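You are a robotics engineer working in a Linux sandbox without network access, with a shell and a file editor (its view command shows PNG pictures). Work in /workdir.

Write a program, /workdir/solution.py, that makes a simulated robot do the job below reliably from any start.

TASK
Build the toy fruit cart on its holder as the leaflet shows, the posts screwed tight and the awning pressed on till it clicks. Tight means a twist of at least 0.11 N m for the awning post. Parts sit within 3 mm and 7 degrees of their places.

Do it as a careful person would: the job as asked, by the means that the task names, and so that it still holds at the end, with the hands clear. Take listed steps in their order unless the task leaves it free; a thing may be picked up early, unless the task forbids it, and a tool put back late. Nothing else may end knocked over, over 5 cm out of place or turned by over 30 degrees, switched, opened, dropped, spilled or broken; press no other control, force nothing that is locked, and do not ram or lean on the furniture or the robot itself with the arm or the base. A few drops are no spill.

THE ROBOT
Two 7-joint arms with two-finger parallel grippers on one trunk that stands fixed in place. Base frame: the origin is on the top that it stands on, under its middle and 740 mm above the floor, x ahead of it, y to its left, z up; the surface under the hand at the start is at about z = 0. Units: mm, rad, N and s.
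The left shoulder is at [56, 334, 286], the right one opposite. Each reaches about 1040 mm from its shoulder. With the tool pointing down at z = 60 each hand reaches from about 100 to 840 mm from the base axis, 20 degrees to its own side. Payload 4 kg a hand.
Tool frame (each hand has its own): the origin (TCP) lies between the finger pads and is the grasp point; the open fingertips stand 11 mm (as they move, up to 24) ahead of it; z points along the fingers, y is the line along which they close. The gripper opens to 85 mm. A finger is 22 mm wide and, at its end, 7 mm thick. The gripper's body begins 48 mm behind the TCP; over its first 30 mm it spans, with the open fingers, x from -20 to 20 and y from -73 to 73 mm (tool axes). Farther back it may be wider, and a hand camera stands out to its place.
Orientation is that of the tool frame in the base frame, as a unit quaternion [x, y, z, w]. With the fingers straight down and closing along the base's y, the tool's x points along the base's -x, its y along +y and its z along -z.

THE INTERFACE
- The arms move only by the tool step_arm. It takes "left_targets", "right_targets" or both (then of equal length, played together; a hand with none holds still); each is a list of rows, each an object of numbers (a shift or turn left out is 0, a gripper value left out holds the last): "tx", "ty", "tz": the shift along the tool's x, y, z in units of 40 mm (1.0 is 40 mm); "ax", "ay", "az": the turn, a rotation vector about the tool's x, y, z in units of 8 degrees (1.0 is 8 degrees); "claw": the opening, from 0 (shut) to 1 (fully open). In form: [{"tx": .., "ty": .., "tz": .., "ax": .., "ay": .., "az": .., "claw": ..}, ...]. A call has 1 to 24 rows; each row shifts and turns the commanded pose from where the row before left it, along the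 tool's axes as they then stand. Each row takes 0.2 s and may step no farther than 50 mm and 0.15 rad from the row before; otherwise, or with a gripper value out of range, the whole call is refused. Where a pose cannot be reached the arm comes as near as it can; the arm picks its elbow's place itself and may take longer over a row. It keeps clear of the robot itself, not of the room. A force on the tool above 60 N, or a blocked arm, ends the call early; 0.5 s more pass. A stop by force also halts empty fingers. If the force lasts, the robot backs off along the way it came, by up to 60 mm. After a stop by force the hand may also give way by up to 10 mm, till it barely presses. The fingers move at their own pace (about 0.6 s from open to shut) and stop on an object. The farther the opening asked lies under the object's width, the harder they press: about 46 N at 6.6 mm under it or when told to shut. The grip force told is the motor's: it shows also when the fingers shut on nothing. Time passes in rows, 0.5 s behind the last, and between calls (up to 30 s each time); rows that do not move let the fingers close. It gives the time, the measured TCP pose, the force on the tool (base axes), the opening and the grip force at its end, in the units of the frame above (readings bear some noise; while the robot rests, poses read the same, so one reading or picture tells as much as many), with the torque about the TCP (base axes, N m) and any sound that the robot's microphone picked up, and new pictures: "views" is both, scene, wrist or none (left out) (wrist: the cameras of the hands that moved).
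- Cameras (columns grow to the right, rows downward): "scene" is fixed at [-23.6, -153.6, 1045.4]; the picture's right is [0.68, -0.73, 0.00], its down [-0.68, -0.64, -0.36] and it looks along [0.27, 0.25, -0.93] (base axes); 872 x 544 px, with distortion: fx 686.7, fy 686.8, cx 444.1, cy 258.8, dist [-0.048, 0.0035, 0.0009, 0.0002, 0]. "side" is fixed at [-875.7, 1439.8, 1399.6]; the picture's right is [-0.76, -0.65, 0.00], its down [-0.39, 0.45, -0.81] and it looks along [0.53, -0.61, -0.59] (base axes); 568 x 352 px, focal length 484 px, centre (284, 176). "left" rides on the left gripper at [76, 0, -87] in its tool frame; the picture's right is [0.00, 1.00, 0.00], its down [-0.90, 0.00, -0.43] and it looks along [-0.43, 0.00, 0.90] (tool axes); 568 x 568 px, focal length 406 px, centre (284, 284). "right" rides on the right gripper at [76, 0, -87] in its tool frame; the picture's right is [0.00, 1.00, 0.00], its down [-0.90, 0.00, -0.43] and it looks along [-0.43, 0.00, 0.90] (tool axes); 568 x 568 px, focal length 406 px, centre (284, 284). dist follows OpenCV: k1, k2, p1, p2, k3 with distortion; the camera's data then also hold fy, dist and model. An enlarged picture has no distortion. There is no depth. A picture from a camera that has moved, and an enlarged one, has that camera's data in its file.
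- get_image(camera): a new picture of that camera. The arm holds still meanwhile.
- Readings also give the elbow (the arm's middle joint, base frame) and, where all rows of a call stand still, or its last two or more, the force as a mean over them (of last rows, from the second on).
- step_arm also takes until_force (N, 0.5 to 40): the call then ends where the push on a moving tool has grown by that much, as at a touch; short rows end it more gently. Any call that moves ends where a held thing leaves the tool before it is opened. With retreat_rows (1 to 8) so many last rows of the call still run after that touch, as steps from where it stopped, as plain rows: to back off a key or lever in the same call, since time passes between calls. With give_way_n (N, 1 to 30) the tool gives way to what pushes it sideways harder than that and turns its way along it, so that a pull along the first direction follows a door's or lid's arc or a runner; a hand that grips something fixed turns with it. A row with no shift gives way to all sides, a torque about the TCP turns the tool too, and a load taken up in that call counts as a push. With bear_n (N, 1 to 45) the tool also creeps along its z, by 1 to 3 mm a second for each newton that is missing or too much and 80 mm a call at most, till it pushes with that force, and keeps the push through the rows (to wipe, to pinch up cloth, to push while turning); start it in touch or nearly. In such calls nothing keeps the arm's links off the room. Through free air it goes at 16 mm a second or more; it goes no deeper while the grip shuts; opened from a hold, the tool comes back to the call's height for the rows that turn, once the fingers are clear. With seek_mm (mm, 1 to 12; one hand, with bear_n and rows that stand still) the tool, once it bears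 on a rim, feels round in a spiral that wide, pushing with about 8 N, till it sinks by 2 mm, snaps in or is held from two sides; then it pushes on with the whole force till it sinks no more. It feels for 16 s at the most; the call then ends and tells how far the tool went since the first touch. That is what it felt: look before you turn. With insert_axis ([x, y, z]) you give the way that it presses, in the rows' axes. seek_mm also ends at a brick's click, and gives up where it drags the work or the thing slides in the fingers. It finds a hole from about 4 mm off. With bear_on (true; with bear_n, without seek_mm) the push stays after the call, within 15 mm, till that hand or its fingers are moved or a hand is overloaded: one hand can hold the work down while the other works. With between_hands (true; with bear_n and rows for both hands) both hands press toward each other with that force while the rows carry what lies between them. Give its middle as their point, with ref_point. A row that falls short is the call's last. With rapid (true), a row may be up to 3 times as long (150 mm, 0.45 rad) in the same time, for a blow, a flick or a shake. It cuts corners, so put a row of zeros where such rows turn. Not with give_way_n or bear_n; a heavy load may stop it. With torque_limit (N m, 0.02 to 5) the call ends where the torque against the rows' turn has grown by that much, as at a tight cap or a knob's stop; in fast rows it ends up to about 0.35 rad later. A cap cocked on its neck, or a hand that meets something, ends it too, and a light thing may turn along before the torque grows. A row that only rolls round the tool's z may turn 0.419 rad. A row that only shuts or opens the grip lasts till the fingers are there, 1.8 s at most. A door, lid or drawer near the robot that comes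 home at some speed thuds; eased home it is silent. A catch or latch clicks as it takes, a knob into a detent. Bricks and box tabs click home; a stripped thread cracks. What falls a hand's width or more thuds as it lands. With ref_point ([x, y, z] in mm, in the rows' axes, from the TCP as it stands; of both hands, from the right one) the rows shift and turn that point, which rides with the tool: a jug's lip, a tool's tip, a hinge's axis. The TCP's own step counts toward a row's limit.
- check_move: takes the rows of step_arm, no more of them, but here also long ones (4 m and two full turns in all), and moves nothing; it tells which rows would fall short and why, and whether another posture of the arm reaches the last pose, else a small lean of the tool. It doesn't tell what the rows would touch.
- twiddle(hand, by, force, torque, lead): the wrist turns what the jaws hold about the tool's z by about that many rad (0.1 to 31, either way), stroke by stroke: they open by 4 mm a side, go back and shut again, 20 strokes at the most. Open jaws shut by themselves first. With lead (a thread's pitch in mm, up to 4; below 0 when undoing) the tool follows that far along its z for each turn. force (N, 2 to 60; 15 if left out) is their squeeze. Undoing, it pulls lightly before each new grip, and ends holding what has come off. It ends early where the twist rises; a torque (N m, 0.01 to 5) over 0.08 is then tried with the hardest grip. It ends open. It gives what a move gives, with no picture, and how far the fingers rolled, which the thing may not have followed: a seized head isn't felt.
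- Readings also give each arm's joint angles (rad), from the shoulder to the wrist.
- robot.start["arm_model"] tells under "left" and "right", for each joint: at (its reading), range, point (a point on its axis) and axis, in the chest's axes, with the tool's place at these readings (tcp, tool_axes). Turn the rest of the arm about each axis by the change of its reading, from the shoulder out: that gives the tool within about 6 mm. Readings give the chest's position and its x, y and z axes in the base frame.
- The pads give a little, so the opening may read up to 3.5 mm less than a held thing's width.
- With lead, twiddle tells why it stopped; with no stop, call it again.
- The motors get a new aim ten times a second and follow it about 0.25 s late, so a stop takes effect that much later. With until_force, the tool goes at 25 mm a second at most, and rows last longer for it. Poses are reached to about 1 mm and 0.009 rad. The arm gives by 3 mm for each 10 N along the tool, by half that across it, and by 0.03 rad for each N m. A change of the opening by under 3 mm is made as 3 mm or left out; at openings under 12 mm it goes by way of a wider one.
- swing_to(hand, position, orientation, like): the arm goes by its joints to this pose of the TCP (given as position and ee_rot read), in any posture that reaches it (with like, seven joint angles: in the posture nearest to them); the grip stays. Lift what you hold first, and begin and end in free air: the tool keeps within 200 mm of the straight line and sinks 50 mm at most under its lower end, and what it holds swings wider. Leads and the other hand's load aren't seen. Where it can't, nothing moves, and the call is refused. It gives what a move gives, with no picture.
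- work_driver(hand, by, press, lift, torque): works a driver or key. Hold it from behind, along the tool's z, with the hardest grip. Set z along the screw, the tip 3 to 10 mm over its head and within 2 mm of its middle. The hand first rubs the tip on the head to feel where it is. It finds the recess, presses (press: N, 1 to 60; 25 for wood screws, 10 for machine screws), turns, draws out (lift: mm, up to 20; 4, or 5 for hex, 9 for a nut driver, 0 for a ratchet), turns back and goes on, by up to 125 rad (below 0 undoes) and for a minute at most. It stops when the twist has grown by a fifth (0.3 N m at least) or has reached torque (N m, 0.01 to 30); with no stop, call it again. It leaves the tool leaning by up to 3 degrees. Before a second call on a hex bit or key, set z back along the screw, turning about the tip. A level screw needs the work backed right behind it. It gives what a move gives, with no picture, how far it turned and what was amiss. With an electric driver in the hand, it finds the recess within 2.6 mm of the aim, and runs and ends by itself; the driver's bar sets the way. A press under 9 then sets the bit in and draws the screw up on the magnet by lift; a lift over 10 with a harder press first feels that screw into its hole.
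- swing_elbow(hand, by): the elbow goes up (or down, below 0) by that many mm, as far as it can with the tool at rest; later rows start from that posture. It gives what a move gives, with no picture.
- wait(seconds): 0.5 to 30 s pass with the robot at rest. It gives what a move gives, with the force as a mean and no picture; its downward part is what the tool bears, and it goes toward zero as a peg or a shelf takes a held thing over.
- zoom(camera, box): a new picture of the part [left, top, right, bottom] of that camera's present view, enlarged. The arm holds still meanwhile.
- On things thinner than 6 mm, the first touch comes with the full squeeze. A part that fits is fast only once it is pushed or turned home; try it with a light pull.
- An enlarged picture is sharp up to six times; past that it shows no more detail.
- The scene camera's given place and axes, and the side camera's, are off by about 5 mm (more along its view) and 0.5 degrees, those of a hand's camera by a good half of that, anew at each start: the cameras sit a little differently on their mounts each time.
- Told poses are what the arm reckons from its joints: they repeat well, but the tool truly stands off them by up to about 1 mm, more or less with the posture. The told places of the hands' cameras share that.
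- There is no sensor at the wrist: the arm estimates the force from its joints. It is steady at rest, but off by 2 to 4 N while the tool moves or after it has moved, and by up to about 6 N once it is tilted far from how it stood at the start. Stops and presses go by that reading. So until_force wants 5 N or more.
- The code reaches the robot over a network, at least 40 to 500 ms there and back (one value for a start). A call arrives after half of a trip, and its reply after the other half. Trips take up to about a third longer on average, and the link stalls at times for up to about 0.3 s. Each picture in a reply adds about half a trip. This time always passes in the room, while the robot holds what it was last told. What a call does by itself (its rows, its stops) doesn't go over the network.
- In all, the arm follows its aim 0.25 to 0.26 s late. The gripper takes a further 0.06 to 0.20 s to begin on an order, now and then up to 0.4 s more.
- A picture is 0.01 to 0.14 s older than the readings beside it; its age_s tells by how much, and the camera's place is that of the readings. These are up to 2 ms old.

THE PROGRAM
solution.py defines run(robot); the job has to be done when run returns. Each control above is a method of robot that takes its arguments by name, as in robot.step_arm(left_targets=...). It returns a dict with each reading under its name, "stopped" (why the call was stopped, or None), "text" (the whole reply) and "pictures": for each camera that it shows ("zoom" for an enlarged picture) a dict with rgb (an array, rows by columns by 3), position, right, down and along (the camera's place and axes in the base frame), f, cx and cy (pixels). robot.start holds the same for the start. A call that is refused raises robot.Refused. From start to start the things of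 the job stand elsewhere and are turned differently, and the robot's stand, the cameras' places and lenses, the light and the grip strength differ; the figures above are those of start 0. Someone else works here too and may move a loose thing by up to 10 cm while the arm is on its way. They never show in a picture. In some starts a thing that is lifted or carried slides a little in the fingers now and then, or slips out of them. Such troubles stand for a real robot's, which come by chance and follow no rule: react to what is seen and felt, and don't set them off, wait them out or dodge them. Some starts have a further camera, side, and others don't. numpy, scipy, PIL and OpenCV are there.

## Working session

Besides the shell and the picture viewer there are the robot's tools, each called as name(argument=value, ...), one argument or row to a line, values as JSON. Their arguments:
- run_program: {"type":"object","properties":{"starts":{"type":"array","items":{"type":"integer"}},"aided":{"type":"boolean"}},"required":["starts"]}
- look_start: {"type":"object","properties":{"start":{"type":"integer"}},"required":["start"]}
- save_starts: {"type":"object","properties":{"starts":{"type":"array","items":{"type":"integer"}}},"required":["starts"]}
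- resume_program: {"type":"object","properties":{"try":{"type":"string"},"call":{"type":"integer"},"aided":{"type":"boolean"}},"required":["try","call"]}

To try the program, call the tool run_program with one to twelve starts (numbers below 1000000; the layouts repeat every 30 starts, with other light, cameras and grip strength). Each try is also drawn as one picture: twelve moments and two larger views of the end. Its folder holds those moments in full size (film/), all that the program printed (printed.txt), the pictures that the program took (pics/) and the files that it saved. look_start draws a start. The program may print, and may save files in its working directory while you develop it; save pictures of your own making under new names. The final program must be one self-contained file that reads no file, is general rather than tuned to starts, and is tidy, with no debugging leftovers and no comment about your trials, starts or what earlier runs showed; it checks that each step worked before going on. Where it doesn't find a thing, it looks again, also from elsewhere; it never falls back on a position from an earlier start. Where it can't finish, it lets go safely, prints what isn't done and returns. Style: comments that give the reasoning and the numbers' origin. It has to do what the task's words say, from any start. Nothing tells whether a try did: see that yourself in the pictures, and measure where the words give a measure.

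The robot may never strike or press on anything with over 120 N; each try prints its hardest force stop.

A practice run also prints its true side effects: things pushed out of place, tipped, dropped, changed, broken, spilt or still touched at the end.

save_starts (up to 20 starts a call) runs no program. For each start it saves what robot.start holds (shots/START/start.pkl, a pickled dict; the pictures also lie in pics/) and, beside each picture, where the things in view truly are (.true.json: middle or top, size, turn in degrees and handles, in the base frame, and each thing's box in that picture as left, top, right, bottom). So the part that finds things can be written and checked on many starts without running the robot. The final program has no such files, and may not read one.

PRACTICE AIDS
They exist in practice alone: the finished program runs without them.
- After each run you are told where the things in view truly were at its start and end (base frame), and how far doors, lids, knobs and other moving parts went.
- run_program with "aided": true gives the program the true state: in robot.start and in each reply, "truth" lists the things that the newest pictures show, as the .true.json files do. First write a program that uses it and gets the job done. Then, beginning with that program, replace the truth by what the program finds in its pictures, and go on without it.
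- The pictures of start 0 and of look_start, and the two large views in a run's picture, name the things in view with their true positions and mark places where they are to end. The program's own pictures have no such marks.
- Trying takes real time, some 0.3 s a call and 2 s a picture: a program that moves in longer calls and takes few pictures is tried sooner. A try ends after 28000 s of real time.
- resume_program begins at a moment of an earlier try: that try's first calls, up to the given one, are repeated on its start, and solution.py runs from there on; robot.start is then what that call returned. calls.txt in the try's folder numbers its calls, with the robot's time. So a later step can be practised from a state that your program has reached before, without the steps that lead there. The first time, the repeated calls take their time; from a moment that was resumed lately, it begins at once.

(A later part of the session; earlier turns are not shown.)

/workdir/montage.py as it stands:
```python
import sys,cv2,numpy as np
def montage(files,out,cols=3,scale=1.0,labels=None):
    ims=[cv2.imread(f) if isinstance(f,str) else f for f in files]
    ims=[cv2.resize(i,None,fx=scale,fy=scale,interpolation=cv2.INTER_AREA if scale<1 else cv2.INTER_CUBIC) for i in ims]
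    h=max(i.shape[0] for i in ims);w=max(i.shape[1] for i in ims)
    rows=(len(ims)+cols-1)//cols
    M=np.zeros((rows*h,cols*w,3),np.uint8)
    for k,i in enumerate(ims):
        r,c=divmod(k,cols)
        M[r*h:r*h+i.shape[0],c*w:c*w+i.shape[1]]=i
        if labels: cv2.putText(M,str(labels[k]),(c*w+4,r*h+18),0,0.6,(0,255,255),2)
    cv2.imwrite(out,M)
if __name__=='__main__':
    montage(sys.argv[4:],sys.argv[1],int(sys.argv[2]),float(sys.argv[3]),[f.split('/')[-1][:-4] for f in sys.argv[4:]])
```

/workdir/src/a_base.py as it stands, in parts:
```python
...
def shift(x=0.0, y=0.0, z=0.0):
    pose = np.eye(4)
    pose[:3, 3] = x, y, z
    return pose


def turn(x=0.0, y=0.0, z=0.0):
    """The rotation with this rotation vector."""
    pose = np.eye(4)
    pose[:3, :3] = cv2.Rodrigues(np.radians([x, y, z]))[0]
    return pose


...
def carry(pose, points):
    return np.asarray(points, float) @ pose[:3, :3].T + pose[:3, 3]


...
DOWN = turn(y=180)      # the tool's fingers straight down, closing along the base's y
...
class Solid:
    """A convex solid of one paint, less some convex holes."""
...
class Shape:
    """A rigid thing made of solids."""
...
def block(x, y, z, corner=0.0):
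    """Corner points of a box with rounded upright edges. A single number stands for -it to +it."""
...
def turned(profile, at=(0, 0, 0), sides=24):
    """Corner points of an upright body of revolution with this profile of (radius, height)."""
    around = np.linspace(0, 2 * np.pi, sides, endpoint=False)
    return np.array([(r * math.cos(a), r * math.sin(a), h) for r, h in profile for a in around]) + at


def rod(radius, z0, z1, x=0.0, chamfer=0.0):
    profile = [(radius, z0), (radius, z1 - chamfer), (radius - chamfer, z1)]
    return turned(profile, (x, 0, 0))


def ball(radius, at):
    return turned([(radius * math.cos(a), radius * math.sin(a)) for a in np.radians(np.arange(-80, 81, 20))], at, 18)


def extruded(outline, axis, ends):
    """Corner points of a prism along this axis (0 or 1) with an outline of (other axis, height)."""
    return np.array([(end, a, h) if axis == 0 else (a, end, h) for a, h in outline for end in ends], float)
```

View /workdir/v/a.png

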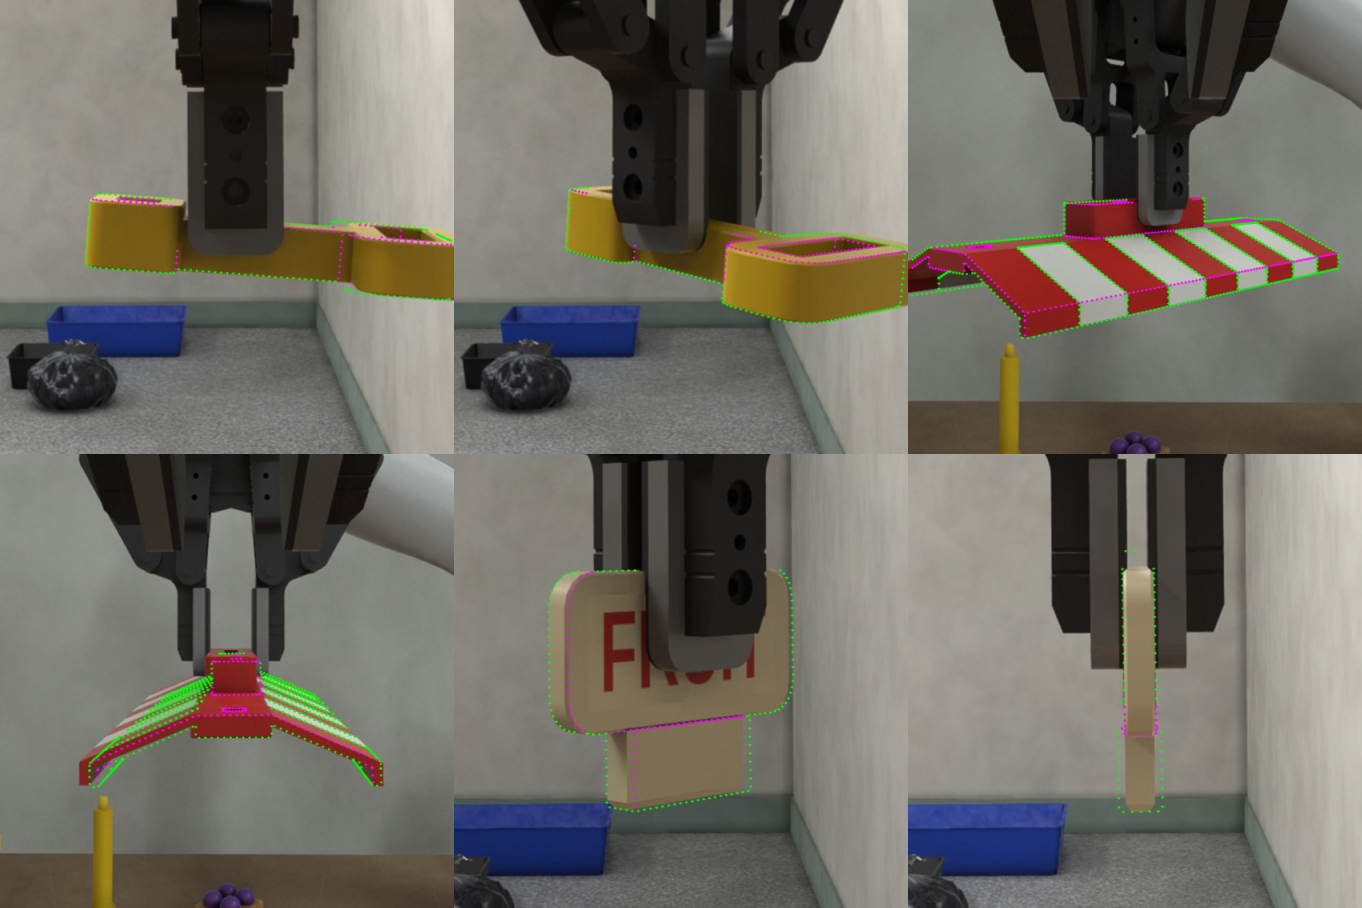

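```bash
cd /workdir
cat > src/b_models.py <<'E'
# ---------------------------------------------------------------- the kit
# Sizes were measured on close-up pictures of the parts. Each part's frame has x along the cart
# (the handle end is at -x) and z up from its underside; a wheel set's is in the middle of its axle.

BOTH = (-1, 1)


def holder_shape():
    return Shape(Solid(block(100.3, 22, (0, 3)), "grey"), Solid(block(120.4, 11, (0, 3)), "grey"),
                 *[Solid(block((s * 11.2, s * 37.1), 20, (3, 15)), "grey") for s in BOTH],
                 Solid(rod(3.9, 15, 24.5, -24, 0.8), "steel"), Solid(rod(2.9, 15, 24.5, 24, 0.8), "steel"),
                 *[Solid(rod(4.3, 3, 5.7, s * 111.7, 1), "steel") for s in BOTH], spacing=2.5)


def chassis_shape():
    def wall(ends):
        notches = [extruded([(x - wide, 20), (x + wide, 20), (x + 3.8, low), (x - 3.8, low)], 1, ends)
                   for x in (-50, 50) for wide, low in ((6, 18), (3.8, 10.3))]
        return Solid(block(85, ends, (4, 20)), "blue", notches)

    return Shape(Solid(block(93, 29, (0, 4), 3.5), "blue", [rod(4.55, 0, 4, -24), rod(3.55, 0, 4, 24)]),
                 wall((25.1, 28.8)), wall((-25.1, -28.8)),
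                 Solid(rod(8, 4, 20, 80), "blue"), Solid(block((-84.4, -75.6), 4.4, (4, 20)), "blue"),
                 *[Solid(rod(4, 20, 40.3, s * 80, 0.9), "steel") for s in BOTH], spacing=2.5)


def wheel_shape():
    def across(profile, paint, sides=24):
        return Solid(carry(turn(x=90), turned(profile, sides=sides)), paint)

    tyre = [(22.5, 30.4), (24.5, 32.4), (24.5, 38.3), (22.5, 40.3)]
    return Shape(across([(6, -19), (6, 19)], "red"), across([(3.5, -30.4), (3.5, 30.4)], "steel"),
                 *[across([(r, s * h) for r, h in tyre], "red", 36) for s in BOTH],
                 *[across([(19.6, s * 40.3), (19.6, s * 41)], "spokes", 36) for s in BOTH], spacing=2)


def handle_shape():
    return Shape(Solid(block(11, 11, (0, 16), 4), "yellow", [block(5, 5, (0, 16))]),
                 Solid(block((-51, -11), 5.5, (0.3, 12.7)), "yellow"),
                 Solid(block((-77, -51), 21.5, (0, 13), 7.5), "yellow", [block((-70, -58), 15.2, (0, 13))]),
                 spacing=1.5)


def deck_shape():
    pockets = [block((x - 20.8, x + 20.8), 22.9, (4.5, 9.9)) for x in (-44, 0, 44)]
    return Shape(Solid(block(93, 29, (0, 4.5), 3.5), "white", [rod(4.5, 0, 4.5, s * 80) for s in BOTH]),
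                 Solid(block(67.9, 26, (4.5, 9.9)), "white", pockets), spacing=2.5)


def post_shape():
    return Shape(Solid(rod(10.7, 0, 18), "yellow"), Solid(rod(8, 18, 100), "yellow"),
                 Solid(rod(4, 100, 110, 0, 1), "yellow"), spacing=2)


def punnet_shape(fruit):
    return Shape(Solid(block(19.6, 21.6, (0, 6.6), 1), "crate"), Solid(block(20, 22, (6.6, 19.6), 1), "crate"),
                 *[Solid(ball(8.1, (a * 9.1, b * 9.9, 22)), fruit) for a in BOTH for b in BOTH], spacing=1.5)


def awning_shape():
    solids = [Solid(block(93, 11.8, (15, 22)), "red", [rod(4.3, 15, 22, s * 80) for s in BOTH]),
              Solid(block(35, 9.9, (22, 35), 2.3), "red", [block(15.5, 2.8, (22, 35))])]
    cuts = np.linspace(-93, 93, 10)
    for s in BOTH:
        slope = [(s * 11.8, 22), (s * 45, 7.3), (s * 45, 4.3), (s * 11.8, 19)]
        for k in range(9):
            paint = "white" if k % 2 else "red"
            solids += [Solid(extruded(slope, 0, cuts[k:k + 2]), paint),
                       Solid(block(cuts[k:k + 2], (s * 42.5, s * 45), (0, 6.3)), paint)]
    return Shape(*solids, spacing=2.5)


def sign_shape():
    return Shape(Solid(carry(turn(x=90), block(29, (14, 42), 2.5, 6)), "cream"),
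                 Solid(block(15, 2.5, (0, 14)), "cream"), spacing=1.5)


def wheel_rest_shape():
    cheeks = [Solid(block((x - 5.3, x + 5.3), 11, (4, 30)), "tan") for x in (-48, -22.5, 22.5, 48)]
    beds = [Solid(block((x - 7.5, x + 7.5), 11, (4, 19.5)), "tan") for x in (-35.2, 35.2)]
    return Shape(Solid(block(65, 27, (0, 4), 3), "tan"), *cheeks, *beds, spacing=3)


def sign_rest_shape():
    return Shape(Solid(block(30, 22, (0, 14), 3), "tan", [block(16, 3.2, (4, 14))]), spacing=2)


SHAPES = {"holder": holder_shape(), "chassis": chassis_shape(), "wheels": wheel_shape(), "handle": handle_shape(),
          "deck": deck_shape(), "post": post_shape(), "awning": awning_shape(), "sign": sign_shape(),
          "purple": punnet_shape("purple"), "orange": punnet_shape("orange"), "green": punnet_shape("green"),
          "wheel rest": wheel_rest_shape(), "sign rest": sign_rest_shape()}


# ---------------------------------------------------------------- the gripper

def tip_reach(opening):
    """How far the fingertips stand ahead of the TCP: they swing on links 57 mm long."""
    return math.sqrt(57 ** 2 - (opening / 2 - 6.5) ** 2) - 33


@lru_cache(maxsize=None)
def finger_shape(opening):
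    """Both fingers in the tool frame: pad, the bone behind it, and the linkage."""
    tip, half, solids = tip_reach(opening), opening / 2, []
    for s in BOTH:
        linkage = np.r_[block(16, (s * (half + 1), s * (half + 33)), (tip - 48, tip - 37)),
                        block(20, (s * 6, s * 72), (-88, -62))]
        solids += [Solid(block(11, (s * half, s * (half + 7)), (tip - 38, tip))),
                   Solid(block(8, (s * (half + 7), s * (half + 14)), (tip - 40, tip - 6))), Solid(linkage)]
    return Shape(*solids)


# Palm, wrist, the box on its back, the camera with its bracket, and the wrist's own camera housing.
HAND_BODY = Shape(Solid(np.r_[block(20, 24, (-48, -50)), block(20, 42, (-75, -98))]), Solid(rod(39, -330, -98)),
                  Solid(block((-57, -30), 17, (-122, -83))), Solid(block((63, 101), 15, (-118, -83))),
                  Solid(block((35, 70), 8, (-126, -103))), Solid(block((30, 83), 46, (-175, -133))))
E
cat > src/d_arm_old.py <<'E'
E
rm src/d_arm_old.py
cat > e7.py <<'E'
def camera(p):
    T=np.eye(4); T[:3,:3]=Rotation.from_matrix(np.c_[p['right'],p['down'],p['along']]).as_matrix(); T[:3,3]=p['position']; return T
def posture(model,side,T):
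    pts=np.array(model['point']); S=np.array([pts[0,0],pts[0,1],285.8]); L1=norm(pts[3]-pts[1]); L2=norm(pts[5]-pts[3]); L3=norm(np.array(model['tcp'])-pts[5])
    W=T[:3,3]-L3*T[:3,2]-S; az=math.atan2(W[1],W[0]); d=norm(W)
    q4=math.acos(np.clip((d*d-L1*L1-L2*L2)/(2*L1*L2),-1,1)); q2=math.atan2(math.hypot(W[0],W[1]),W[2])-math.atan2(L2*math.sin(q4),L1+L2*math.cos(q4))
    R=(turn(z=math.degrees(az))@turn(y=math.degrees(q2+q4)))[:3,:3].T@T[:3,:3]
    a5,q6,a7=Rotation.from_matrix(R).as_euler('ZYZ')
    wrap=lambda a:(a+math.pi)%(2*math.pi)-math.pi
    return [-side*az,q2,0,q4,side*a5,q6,wrap(side*a7+math.pi)]
def run(robot):
    import time,pickle
    last=[robot.start]
    def swing(h,T):
        side=1 if h=='left' else -1
        q=posture(robot.start['arm_model'][h],side,T)
        try: r=robot.swing_to(hand=h,position=T[:3,3].tolist(),orientation=Rotation.from_matrix(T[:3,:3]).as_quat().tolist(),like=[float(a) for a in q])
        except robot.Refused as e: print('refused',e); return
        print(h,np.round(q,2),r[h+'_joint angles'],(r[h+'_position']-T[:3,3]).round(1),r['clock'],r['stopped'],[l for l in r['text'].split('\n') if not l.startswith(('left_','right_','chest','clock'))]); last[0]=r
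    def pic(c,name):
        r=robot.get_image(camera=c); pickle.dump((r['pictures'][c],{k:v for k,v in last[0].items() if k!='pictures'}),open(name+'.pkl','wb'))
    P=lambda x,y,z,yaw,t=0: shift(x,y,z)@turn(z=yaw)@DOWN@turn(y=t)
    park={'left':P(380,400,380,270),'right':P(380,-330,380,90)}
    swing('left',park['left']); swing('right',park['right'])
    pic('scene','scene'); pic('left','left_park'); pic('right','right_park')
    for h,s in(('left',1),('right',-1)):
        swing(h,P(330,s*150,360,180)); pic(h,h+'_back')
        swing(h,P(330,s*150,360,s*90)); pic(h,h+'_out')
        for k,yaw in enumerate((90,180,270)):
            swing(h,P(320,0,190,s*yaw)@shift(-20)); pic(h,f'{h}_c{k}')
        swing(h,park[h])
E
cat src/a_base.py e7.py > solution.py
```

```text
(no output)
```

run_program(
  starts=[13],
)

```text
start 13: the program ran to its end; ended at 75 s after 27 calls; force stops 0; side effects: none; picture: runs/009_start13/film.png
truly, at the start (base frame, mm): cart chassis middle [182.0, 312.0, 21.0], turned -96.0 degrees; wheel set middle [-22.0, 208.0, 25.0], turned -160.0 degrees; wheel set middle [242.0, 66.0, 25.0], turned -70.0 degrees; pull handle middle [154.0, -59.0, 8.0], turned 5.0 degrees; cart deck middle [332.0, 17.0, 5.0], turned -92.0 degrees; purple fruit punnet middle [194.0, -139.0, 15.0], turned 80.0 degrees; orange fruit punnet middle [163.0, -366.0, 15.0], turned 122.0 degrees; green fruit punnet middle [242.0, -307.0, 15.0], turned -138.0 degrees; fruit sign middle [364.0, 197.0, 25.0], turned -84.0 degrees; awning post middle [278.0, -196.0, 55.0], turned -53.0 degrees; awning post middle [340.0, -374.0, 55.0], turned -73.0 degrees; striped awning middle [448.0, -239.0, 18.0], turned -172.0 degrees; leaflet middle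 [515.0, 153.0, 133.0], turned -92.0 degrees; sign rest middle [364.0, 197.0, 7.0], turned -84.0 degrees
truly, at the end (base frame, mm): cart chassis middle [182.0, 312.0, 21.0], turned -96.0 degrees; wheel set middle [-22.0, 208.0, 25.0], turned -160.0 degrees; wheel set middle [242.0, 66.0, 25.0], turned -70.0 degrees; pull handle middle [154.0, -59.0, 8.0], turned 5.0 degrees; cart deck middle [332.0, 17.0, 5.0], turned -92.0 degrees; purple fruit punnet middle [194.0, -139.0, 15.0], turned 80.0 degrees; orange fruit punnet middle [163.0, -366.0, 15.0], turned 122.0 degrees; green fruit punnet middle [242.0, -307.0, 15.0], turned -138.0 degrees; fruit sign middle [364.0, 197.0, 25.0], turned -84.0 degrees; awning post middle [278.0, -196.0, 55.0], turned -53.0 degrees; awning post middle [340.0, -374.0, 55.0], turned -73.0 degrees; striped awning middle [448.0, -239.0, 18.0], turned -172.0 degrees; wheel rest middle [325.0, 330.0, 15.0], turned -90.0 degrees; taped carton middle [550.0, 520.0, 55.0], turned -88.0 degrees; leaflet middle [515.0, 153.0, 133.0], turned -92.0 degrees; sign rest middle [364.0, 197.0, 7.0], turned -84.0 degrees
left [-0.22  0.03  0.    1.59 -0.    1.52 -1.36] [-0.084, 0.026, 0.138, 1.599, -0.003, 1.515, -1.347] [-0.3 -0.4 -0.1] 11.7 None []
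right [-0.    0.01  0.    1.61 -0.    1.52 -1.57] [-0.216, 0.021, -0.216, 1.604, 0.005, 1.518, -1.567] [-0.2 -0.3  0.4] 23.8 None []
left [ 0.59  0.03  0.    1.66 -0.    1.45 -0.59] [0.316, 0.04, -0.279, 1.651, 0.01, 1.454, -0.597] [ 0.2 -0.3 -0.5] 27.0 None []
left [0.59 0.03 0.   1.66 0.   1.45 0.98] [0.531, 0.031, -0.054, 1.658, 0.002, 1.45, 0.984] [ 0.4  0.  -0.5] 32.4 None []
left [0.87 0.36 0.   1.82 0.   0.96 0.7 ] [0.874, 0.358, 0.005, 1.826, -0.002, 0.96, 0.7] [-0.3 -0.2 -0.3] 34.7 None []
left [ 0.94  0.36  0.    1.81 -0.    0.96 -0.94] [0.935, 0.365, -0.003, 1.815, 0.0, 0.96, -0.937] [ 0.5 -0.2 -0.2] 40.2 None []
left [ 0.93  0.42  0.    1.72 -0.    1.   -2.5 ] [0.955, 0.421, 0.033, 1.723, -0.012, 1.0, -2.491] [-0.1  0.2 -0.1] 45.5 None []
left [-0.22  0.03  0.    1.59 -0.    1.52 -1.36] [-0.072, 0.026, 0.154, 1.597, -0.003, 1.515, -1.347] [0.  0.4 0.1] 49.7 None []
right [ 0.59  0.03  0.    1.66 -0.    1.45 -0.59] [0.396, 0.037, -0.197, 1.653, 0.009, 1.454, -0.595] [ 0.  -0.1 -0.1] 53.3 None []
right [ 0.59  0.03  0.    1.66 -0.    1.45  0.98] [0.349, 0.037, -0.241, 1.653, 0.005, 1.454, 0.979] [-0.2  0.2  0. ] 58.6 None []
right [0.87 0.36 0.   1.83 0.   0.96 0.7 ] [0.876, 0.36, 0.01, 1.82, -0.007, 0.963, 0.705] [ 0.2  0.5 -0.3] 60.9 None []
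right [ 0.94  0.36  0.    1.81 -0.    0.96 -0.94] [0.951, 0.363, 0.017, 1.817, -0.012, 0.96, -0.927] [-0.5  0.  -0.5] 66.5 None []
right [ 0.93  0.42  0.    1.72 -0.    1.   -2.5 ] [0.941, 0.419, 0.016, 1.724, -0.007, 0.997, -2.496] [-0.4 -0.2  0.1] 71.8 None []
right [-0.    0.01  0.    1.61 -0.    1.52 -1.57] [0.175, 0.007, 0.183, 1.618, -0.003, 1.515, -1.564] [-0.7 -0.1  0. ] 75.4 None []
```

```bash
cd /workdir; cat runs/009_start13/printed.txt | cut -c1-330
```

```text
left [-0.22  0.03  0.    1.59 -0.    1.52 -1.36] [-0.084, 0.026, 0.138, 1.599, -0.003, 1.515, -1.347] [-0.3 -0.4 -0.1] 11.7 None []
right [-0.    0.01  0.    1.61 -0.    1.52 -1.57] [-0.216, 0.021, -0.216, 1.604, 0.005, 1.518, -1.567] [-0.2 -0.3  0.4] 23.8 None []
left [ 0.59  0.03  0.    1.66 -0.    1.45 -0.59] [0.316, 0.04, -0.279, 1.651, 0.01, 1.454, -0.597] [ 0.2 -0.3 -0.5] 27.0 None []
left [0.59 0.03 0.   1.66 0.   1.45 0.98] [0.531, 0.031, -0.054, 1.658, 0.002, 1.45, 0.984] [ 0.4  0.  -0.5] 32.4 None []
left [0.87 0.36 0.   1.82 0.   0.96 0.7 ] [0.874, 0.358, 0.005, 1.826, -0.002, 0.96, 0.7] [-0.3 -0.2 -0.3] 34.7 None []
left [ 0.94  0.36  0.    1.81 -0.    0.96 -0.94] [0.935, 0.365, -0.003, 1.815, 0.0, 0.96, -0.937] [ 0.5 -0.2 -0.2] 40.2 None []
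left [ 0.93  0.42  0.    1.72 -0.    1.   -2.5 ] [0.955, 0.421, 0.033, 1.723, -0.012, 1.0, -2.491] [-0.1  0.2 -0.1] 45.5 None []
left [-0.22  0.03  0.    1.59 -0.    1.52 -1.36] [-0.072, 0.026, 0.154, 1.597, -0.003, 1.515, -1.347] [0.  0.4 0.1] 49.7 None []
right [ 0.59  0.03  0.    1.66 -0.    1.45 -0.59] [0.396, 0.037, -0.197, 1.653, 0.009, 1.454, -0.595] [ 0.  -0.1 -0.1] 53.3 None []
right [ 0.59  0.03  0.    1.66 -0.    1.45  0.98] [0.349, 0.037, -0.241, 1.653, 0.005, 1.454, 0.979] [-0.2  0.2  0. ] 58.6 None []
right [0.87 0.36 0.   1.83 0.   0.96 0.7 ] [0.876, 0.36, 0.01, 1.82, -0.007, 0.963, 0.705] [ 0.2  0.5 -0.3] 60.9 None []
right [ 0.94  0.36  0.    1.81 -0.    0.96 -0.94] [0.951, 0.363, 0.017, 1.817, -0.012, 0.96, -0.927] [-0.5  0.  -0.5] 66.5 None []
right [ 0.93  0.42  0.    1.72 -0.    1.   -2.5 ] [0.941, 0.419, 0.016, 1.724, -0.007, 0.997, -2.496] [-0.4 -0.2  0.1] 71.8 None []
right [-0.    0.01  0.    1.61 -0.    1.52 -1.57] [0.175, 0.007, 0.183, 1.618, -0.003, 1.515, -1.564] [-0.7 -0.1  0. ] 75.4 None []
```

```bash
cd /workdir && ls && cat src/a_base.py
```

```text
e1.py
e2.py
e3.py
e4.py
e5.py
e6.py
e7.py
explib.py
fitgeo.py
geo.py
grid.py
m1.py
montage.py
pics
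rect.py
runs
shots
solution.py
src
start0
truth.py
v
import math
from functools import lru_cache

import cv2
import numpy as np
from numpy.linalg import inv, norm
from scipy.spatial import ConvexHull
from scipy.spatial.transform import Rotation


# ---------------------------------------------------------------- poses
# A pose is a 4 x 4 matrix. Lengths are in mm, angles in degrees unless a name says otherwise.

def shift(x=0.0, y=0.0, z=0.0):
    pose = np.eye(4)
    pose[:3, 3] = x, y, z
    return pose


def turn(x=0.0, y=0.0, z=0.0):
    """The rotation with this rotation vector."""
    pose = np.eye(4)
    pose[:3, :3] = cv2.Rodrigues(np.radians([x, y, z]))[0]
    return pose


def twist(six):
    return shift(*six[:3]) @ turn(*six[3:])


def untwist(pose):
    return np.r_[pose[:3, 3], Rotation.from_matrix(pose[:3, :3]).as_rotvec(degrees=True)]


def carry(pose, points):
    return np.asarray(points, float) @ pose[:3, :3].T + pose[:3, 3]


def unit(vectors):
    return vectors / np.maximum(norm(vectors, axis=-1, keepdims=True), 1e-9)


def heading(pose):
    return math.degrees(math.atan2(pose[1, 0], pose[0, 0]))


def angle_between(a, b):
    return math.degrees(math.acos(np.clip(np.dot(unit(np.asarray(a)), unit(np.asarray(b))), -1, 1)))


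DOWN = turn(y=180)      # the tool's fingers straight down, closing along the base's y


# ---------------------------------------------------------------- solids

class Solid:
    """A convex solid of one paint, less some convex holes."""

    def __init__(self, points, paint=None, holes=()):
        self.hull = ConvexHull(points)
        self.corners = self.hull.points[self.hull.vertices]
        self.planes = np.unique(self.hull.equations.round(5), axis=0)
        self.middle = (self.corners.min(0) + self.corners.max(0)) / 2
        self.radius = norm(self.corners - self.middle, axis=1).max()
        self.paint = paint
        self.holes = [Solid(hole) for hole in holes]

    def edges(self, spacing):
        """Points along the edges, each as a row: place, direction, and the normals of its two faces."""
        hull, rows = self.hull, []
        normals = hull.equations[:, :3]
        for face, (corners, neighbours) in enumerate(zip(hull.simplices, hull.neighbors)):
            for k, other in enumerate(neighbours):
                if other > face and normals[face] @ normals[other] < 0.9999:
                    a, b = hull.points[np.delete(corners, k)]
                    count = max(1, round(norm(b - a) / spacing))
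                    rest = np.r_[unit(b - a), normals[face], normals[other]]
                    rows += [np.r_[a + (b - a) * (i + 0.5) / count, rest] for i in range(count)]
        return rows + [row for hole in self.holes for row in hole.edges(spacing)]

    def span(self, eye, rays, swell=0.0):
        """How far along each ray it enters and leaves the solid, and the faces there."""
        normals = self.planes[:, :3]
        slope = rays @ normals.T
        slope[np.abs(slope) < 1e-9] = 1e-9
        far = (swell - normals @ eye - self.planes[:, 3]) / slope
        entering, leaving = np.where(slope < 0, far, -np.inf), np.where(slope > 0, far, np.inf)
        return entering.max(1), leaving.min(1), normals[entering.argmax(1)], normals[leaving.argmin(1)]

    def gap(self, points):
        """A lower bound of each point's distance from the solid; below 0 inside."""
        return (points @ self.planes[:, :3].T + self.planes[:, 3]).max(1)


class Shape:
    """A rigid thing made of solids."""

    def __init__(self, *solids, spacing=None):
        self.solids = solids
        self.corners = np.vstack([solid.corners for solid in solids])
        self.middle = (self.corners.min(0) + self.corners.max(0)) / 2
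        self.radius = norm(self.corners - self.middle, axis=1).max()
        if spacing:
            self.edges = np.array([row for solid in solids for row in solid.edges(spacing)])

    def cast(self, eye, rays, swell=0.0):
        """What unit rays from the eye meet first: distance (inf for nothing), normal and paint."""
        far = np.full(len(rays), np.inf)
        normal, paint = np.zeros((len(rays), 3)), np.full(len(rays), "", "U8")
        for solid in self.solids:
            to = solid.middle - eye
            near = np.flatnonzero(to @ to - (rays @ to) ** 2 < (solid.radius + 2 * swell + 0.1) ** 2)
            if not len(near):
                continue
            enter, leave, face, _ = solid.span(eye, rays[near], swell)
            for hole in solid.holes:
                start, end, _, wall = hole.span(eye, rays[near], 0.02 + swell)
                inside = (start <= enter) & (enter < end)
                enter, face = np.where(inside, end, enter), np.where(inside[:, None], -wall, face)
            first = (enter < leave) & (enter > 0) & (enter < far[near])
            hit = near[first]
            far[hit], normal[hit], paint[hit] = enter[first], face[first], solid.paint or ""
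        return far, normal, paint

    def gap(self, points, within=40.0):
        """The least distance of any of the points from the shape, up to `within`."""
        least = within
        points = points[norm(points - self.middle, axis=1) < self.radius + within]
        for solid in self.solids:
            near = points[norm(points - solid.middle, axis=1) < solid.radius + least]
            if len(near):
                least = min(least, solid.gap(near).min())
        return least


def block(x, y, z, corner=0.0):
    """Corner points of a box with rounded upright edges. A single number stands for -it to +it."""
    (x0, x1), (y0, y1), z = [sorted(v) if np.ndim(v) else (-v, v) for v in (x, y, z)]
    arc = np.radians(np.linspace(0, 90, 5 if corner else 1))
    return np.array([(cx - sx * corner * (1 - math.cos(a)), cy - sy * corner * (1 - math.sin(a)), h)
                     for cx, sx in ((x0, -1), (x1, 1)) for cy, sy in ((y0, -1), (y1, 1))
                     for a in arc for h in z])


def turned(profile, at=(0, 0, 0), sides=24):
    """Corner points of an upright body of revolution with this profile of (radius, height)."""
    around = np.linspace(0, 2 * np.pi, sides, endpoint=False)
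    return np.array([(r * math.cos(a), r * math.sin(a), h) for r, h in profile for a in around]) + at


def rod(radius, z0, z1, x=0.0, chamfer=0.0):
    profile = [(radius, z0), (radius, z1 - chamfer), (radius - chamfer, z1)]
    return turned(profile, (x, 0, 0))


def ball(radius, at):
    return turned([(radius * math.cos(a), radius * math.sin(a)) for a in np.radians(np.arange(-80, 81, 20))], at, 18)


def extruded(outline, axis, ends):
    """Corner points of a prism along this axis (0 or 1) with an outline of (other axis, height)."""
    return np.array([(end, a, h) if axis == 0 else (a, end, h) for a, h in outline for end in ends], float)
```

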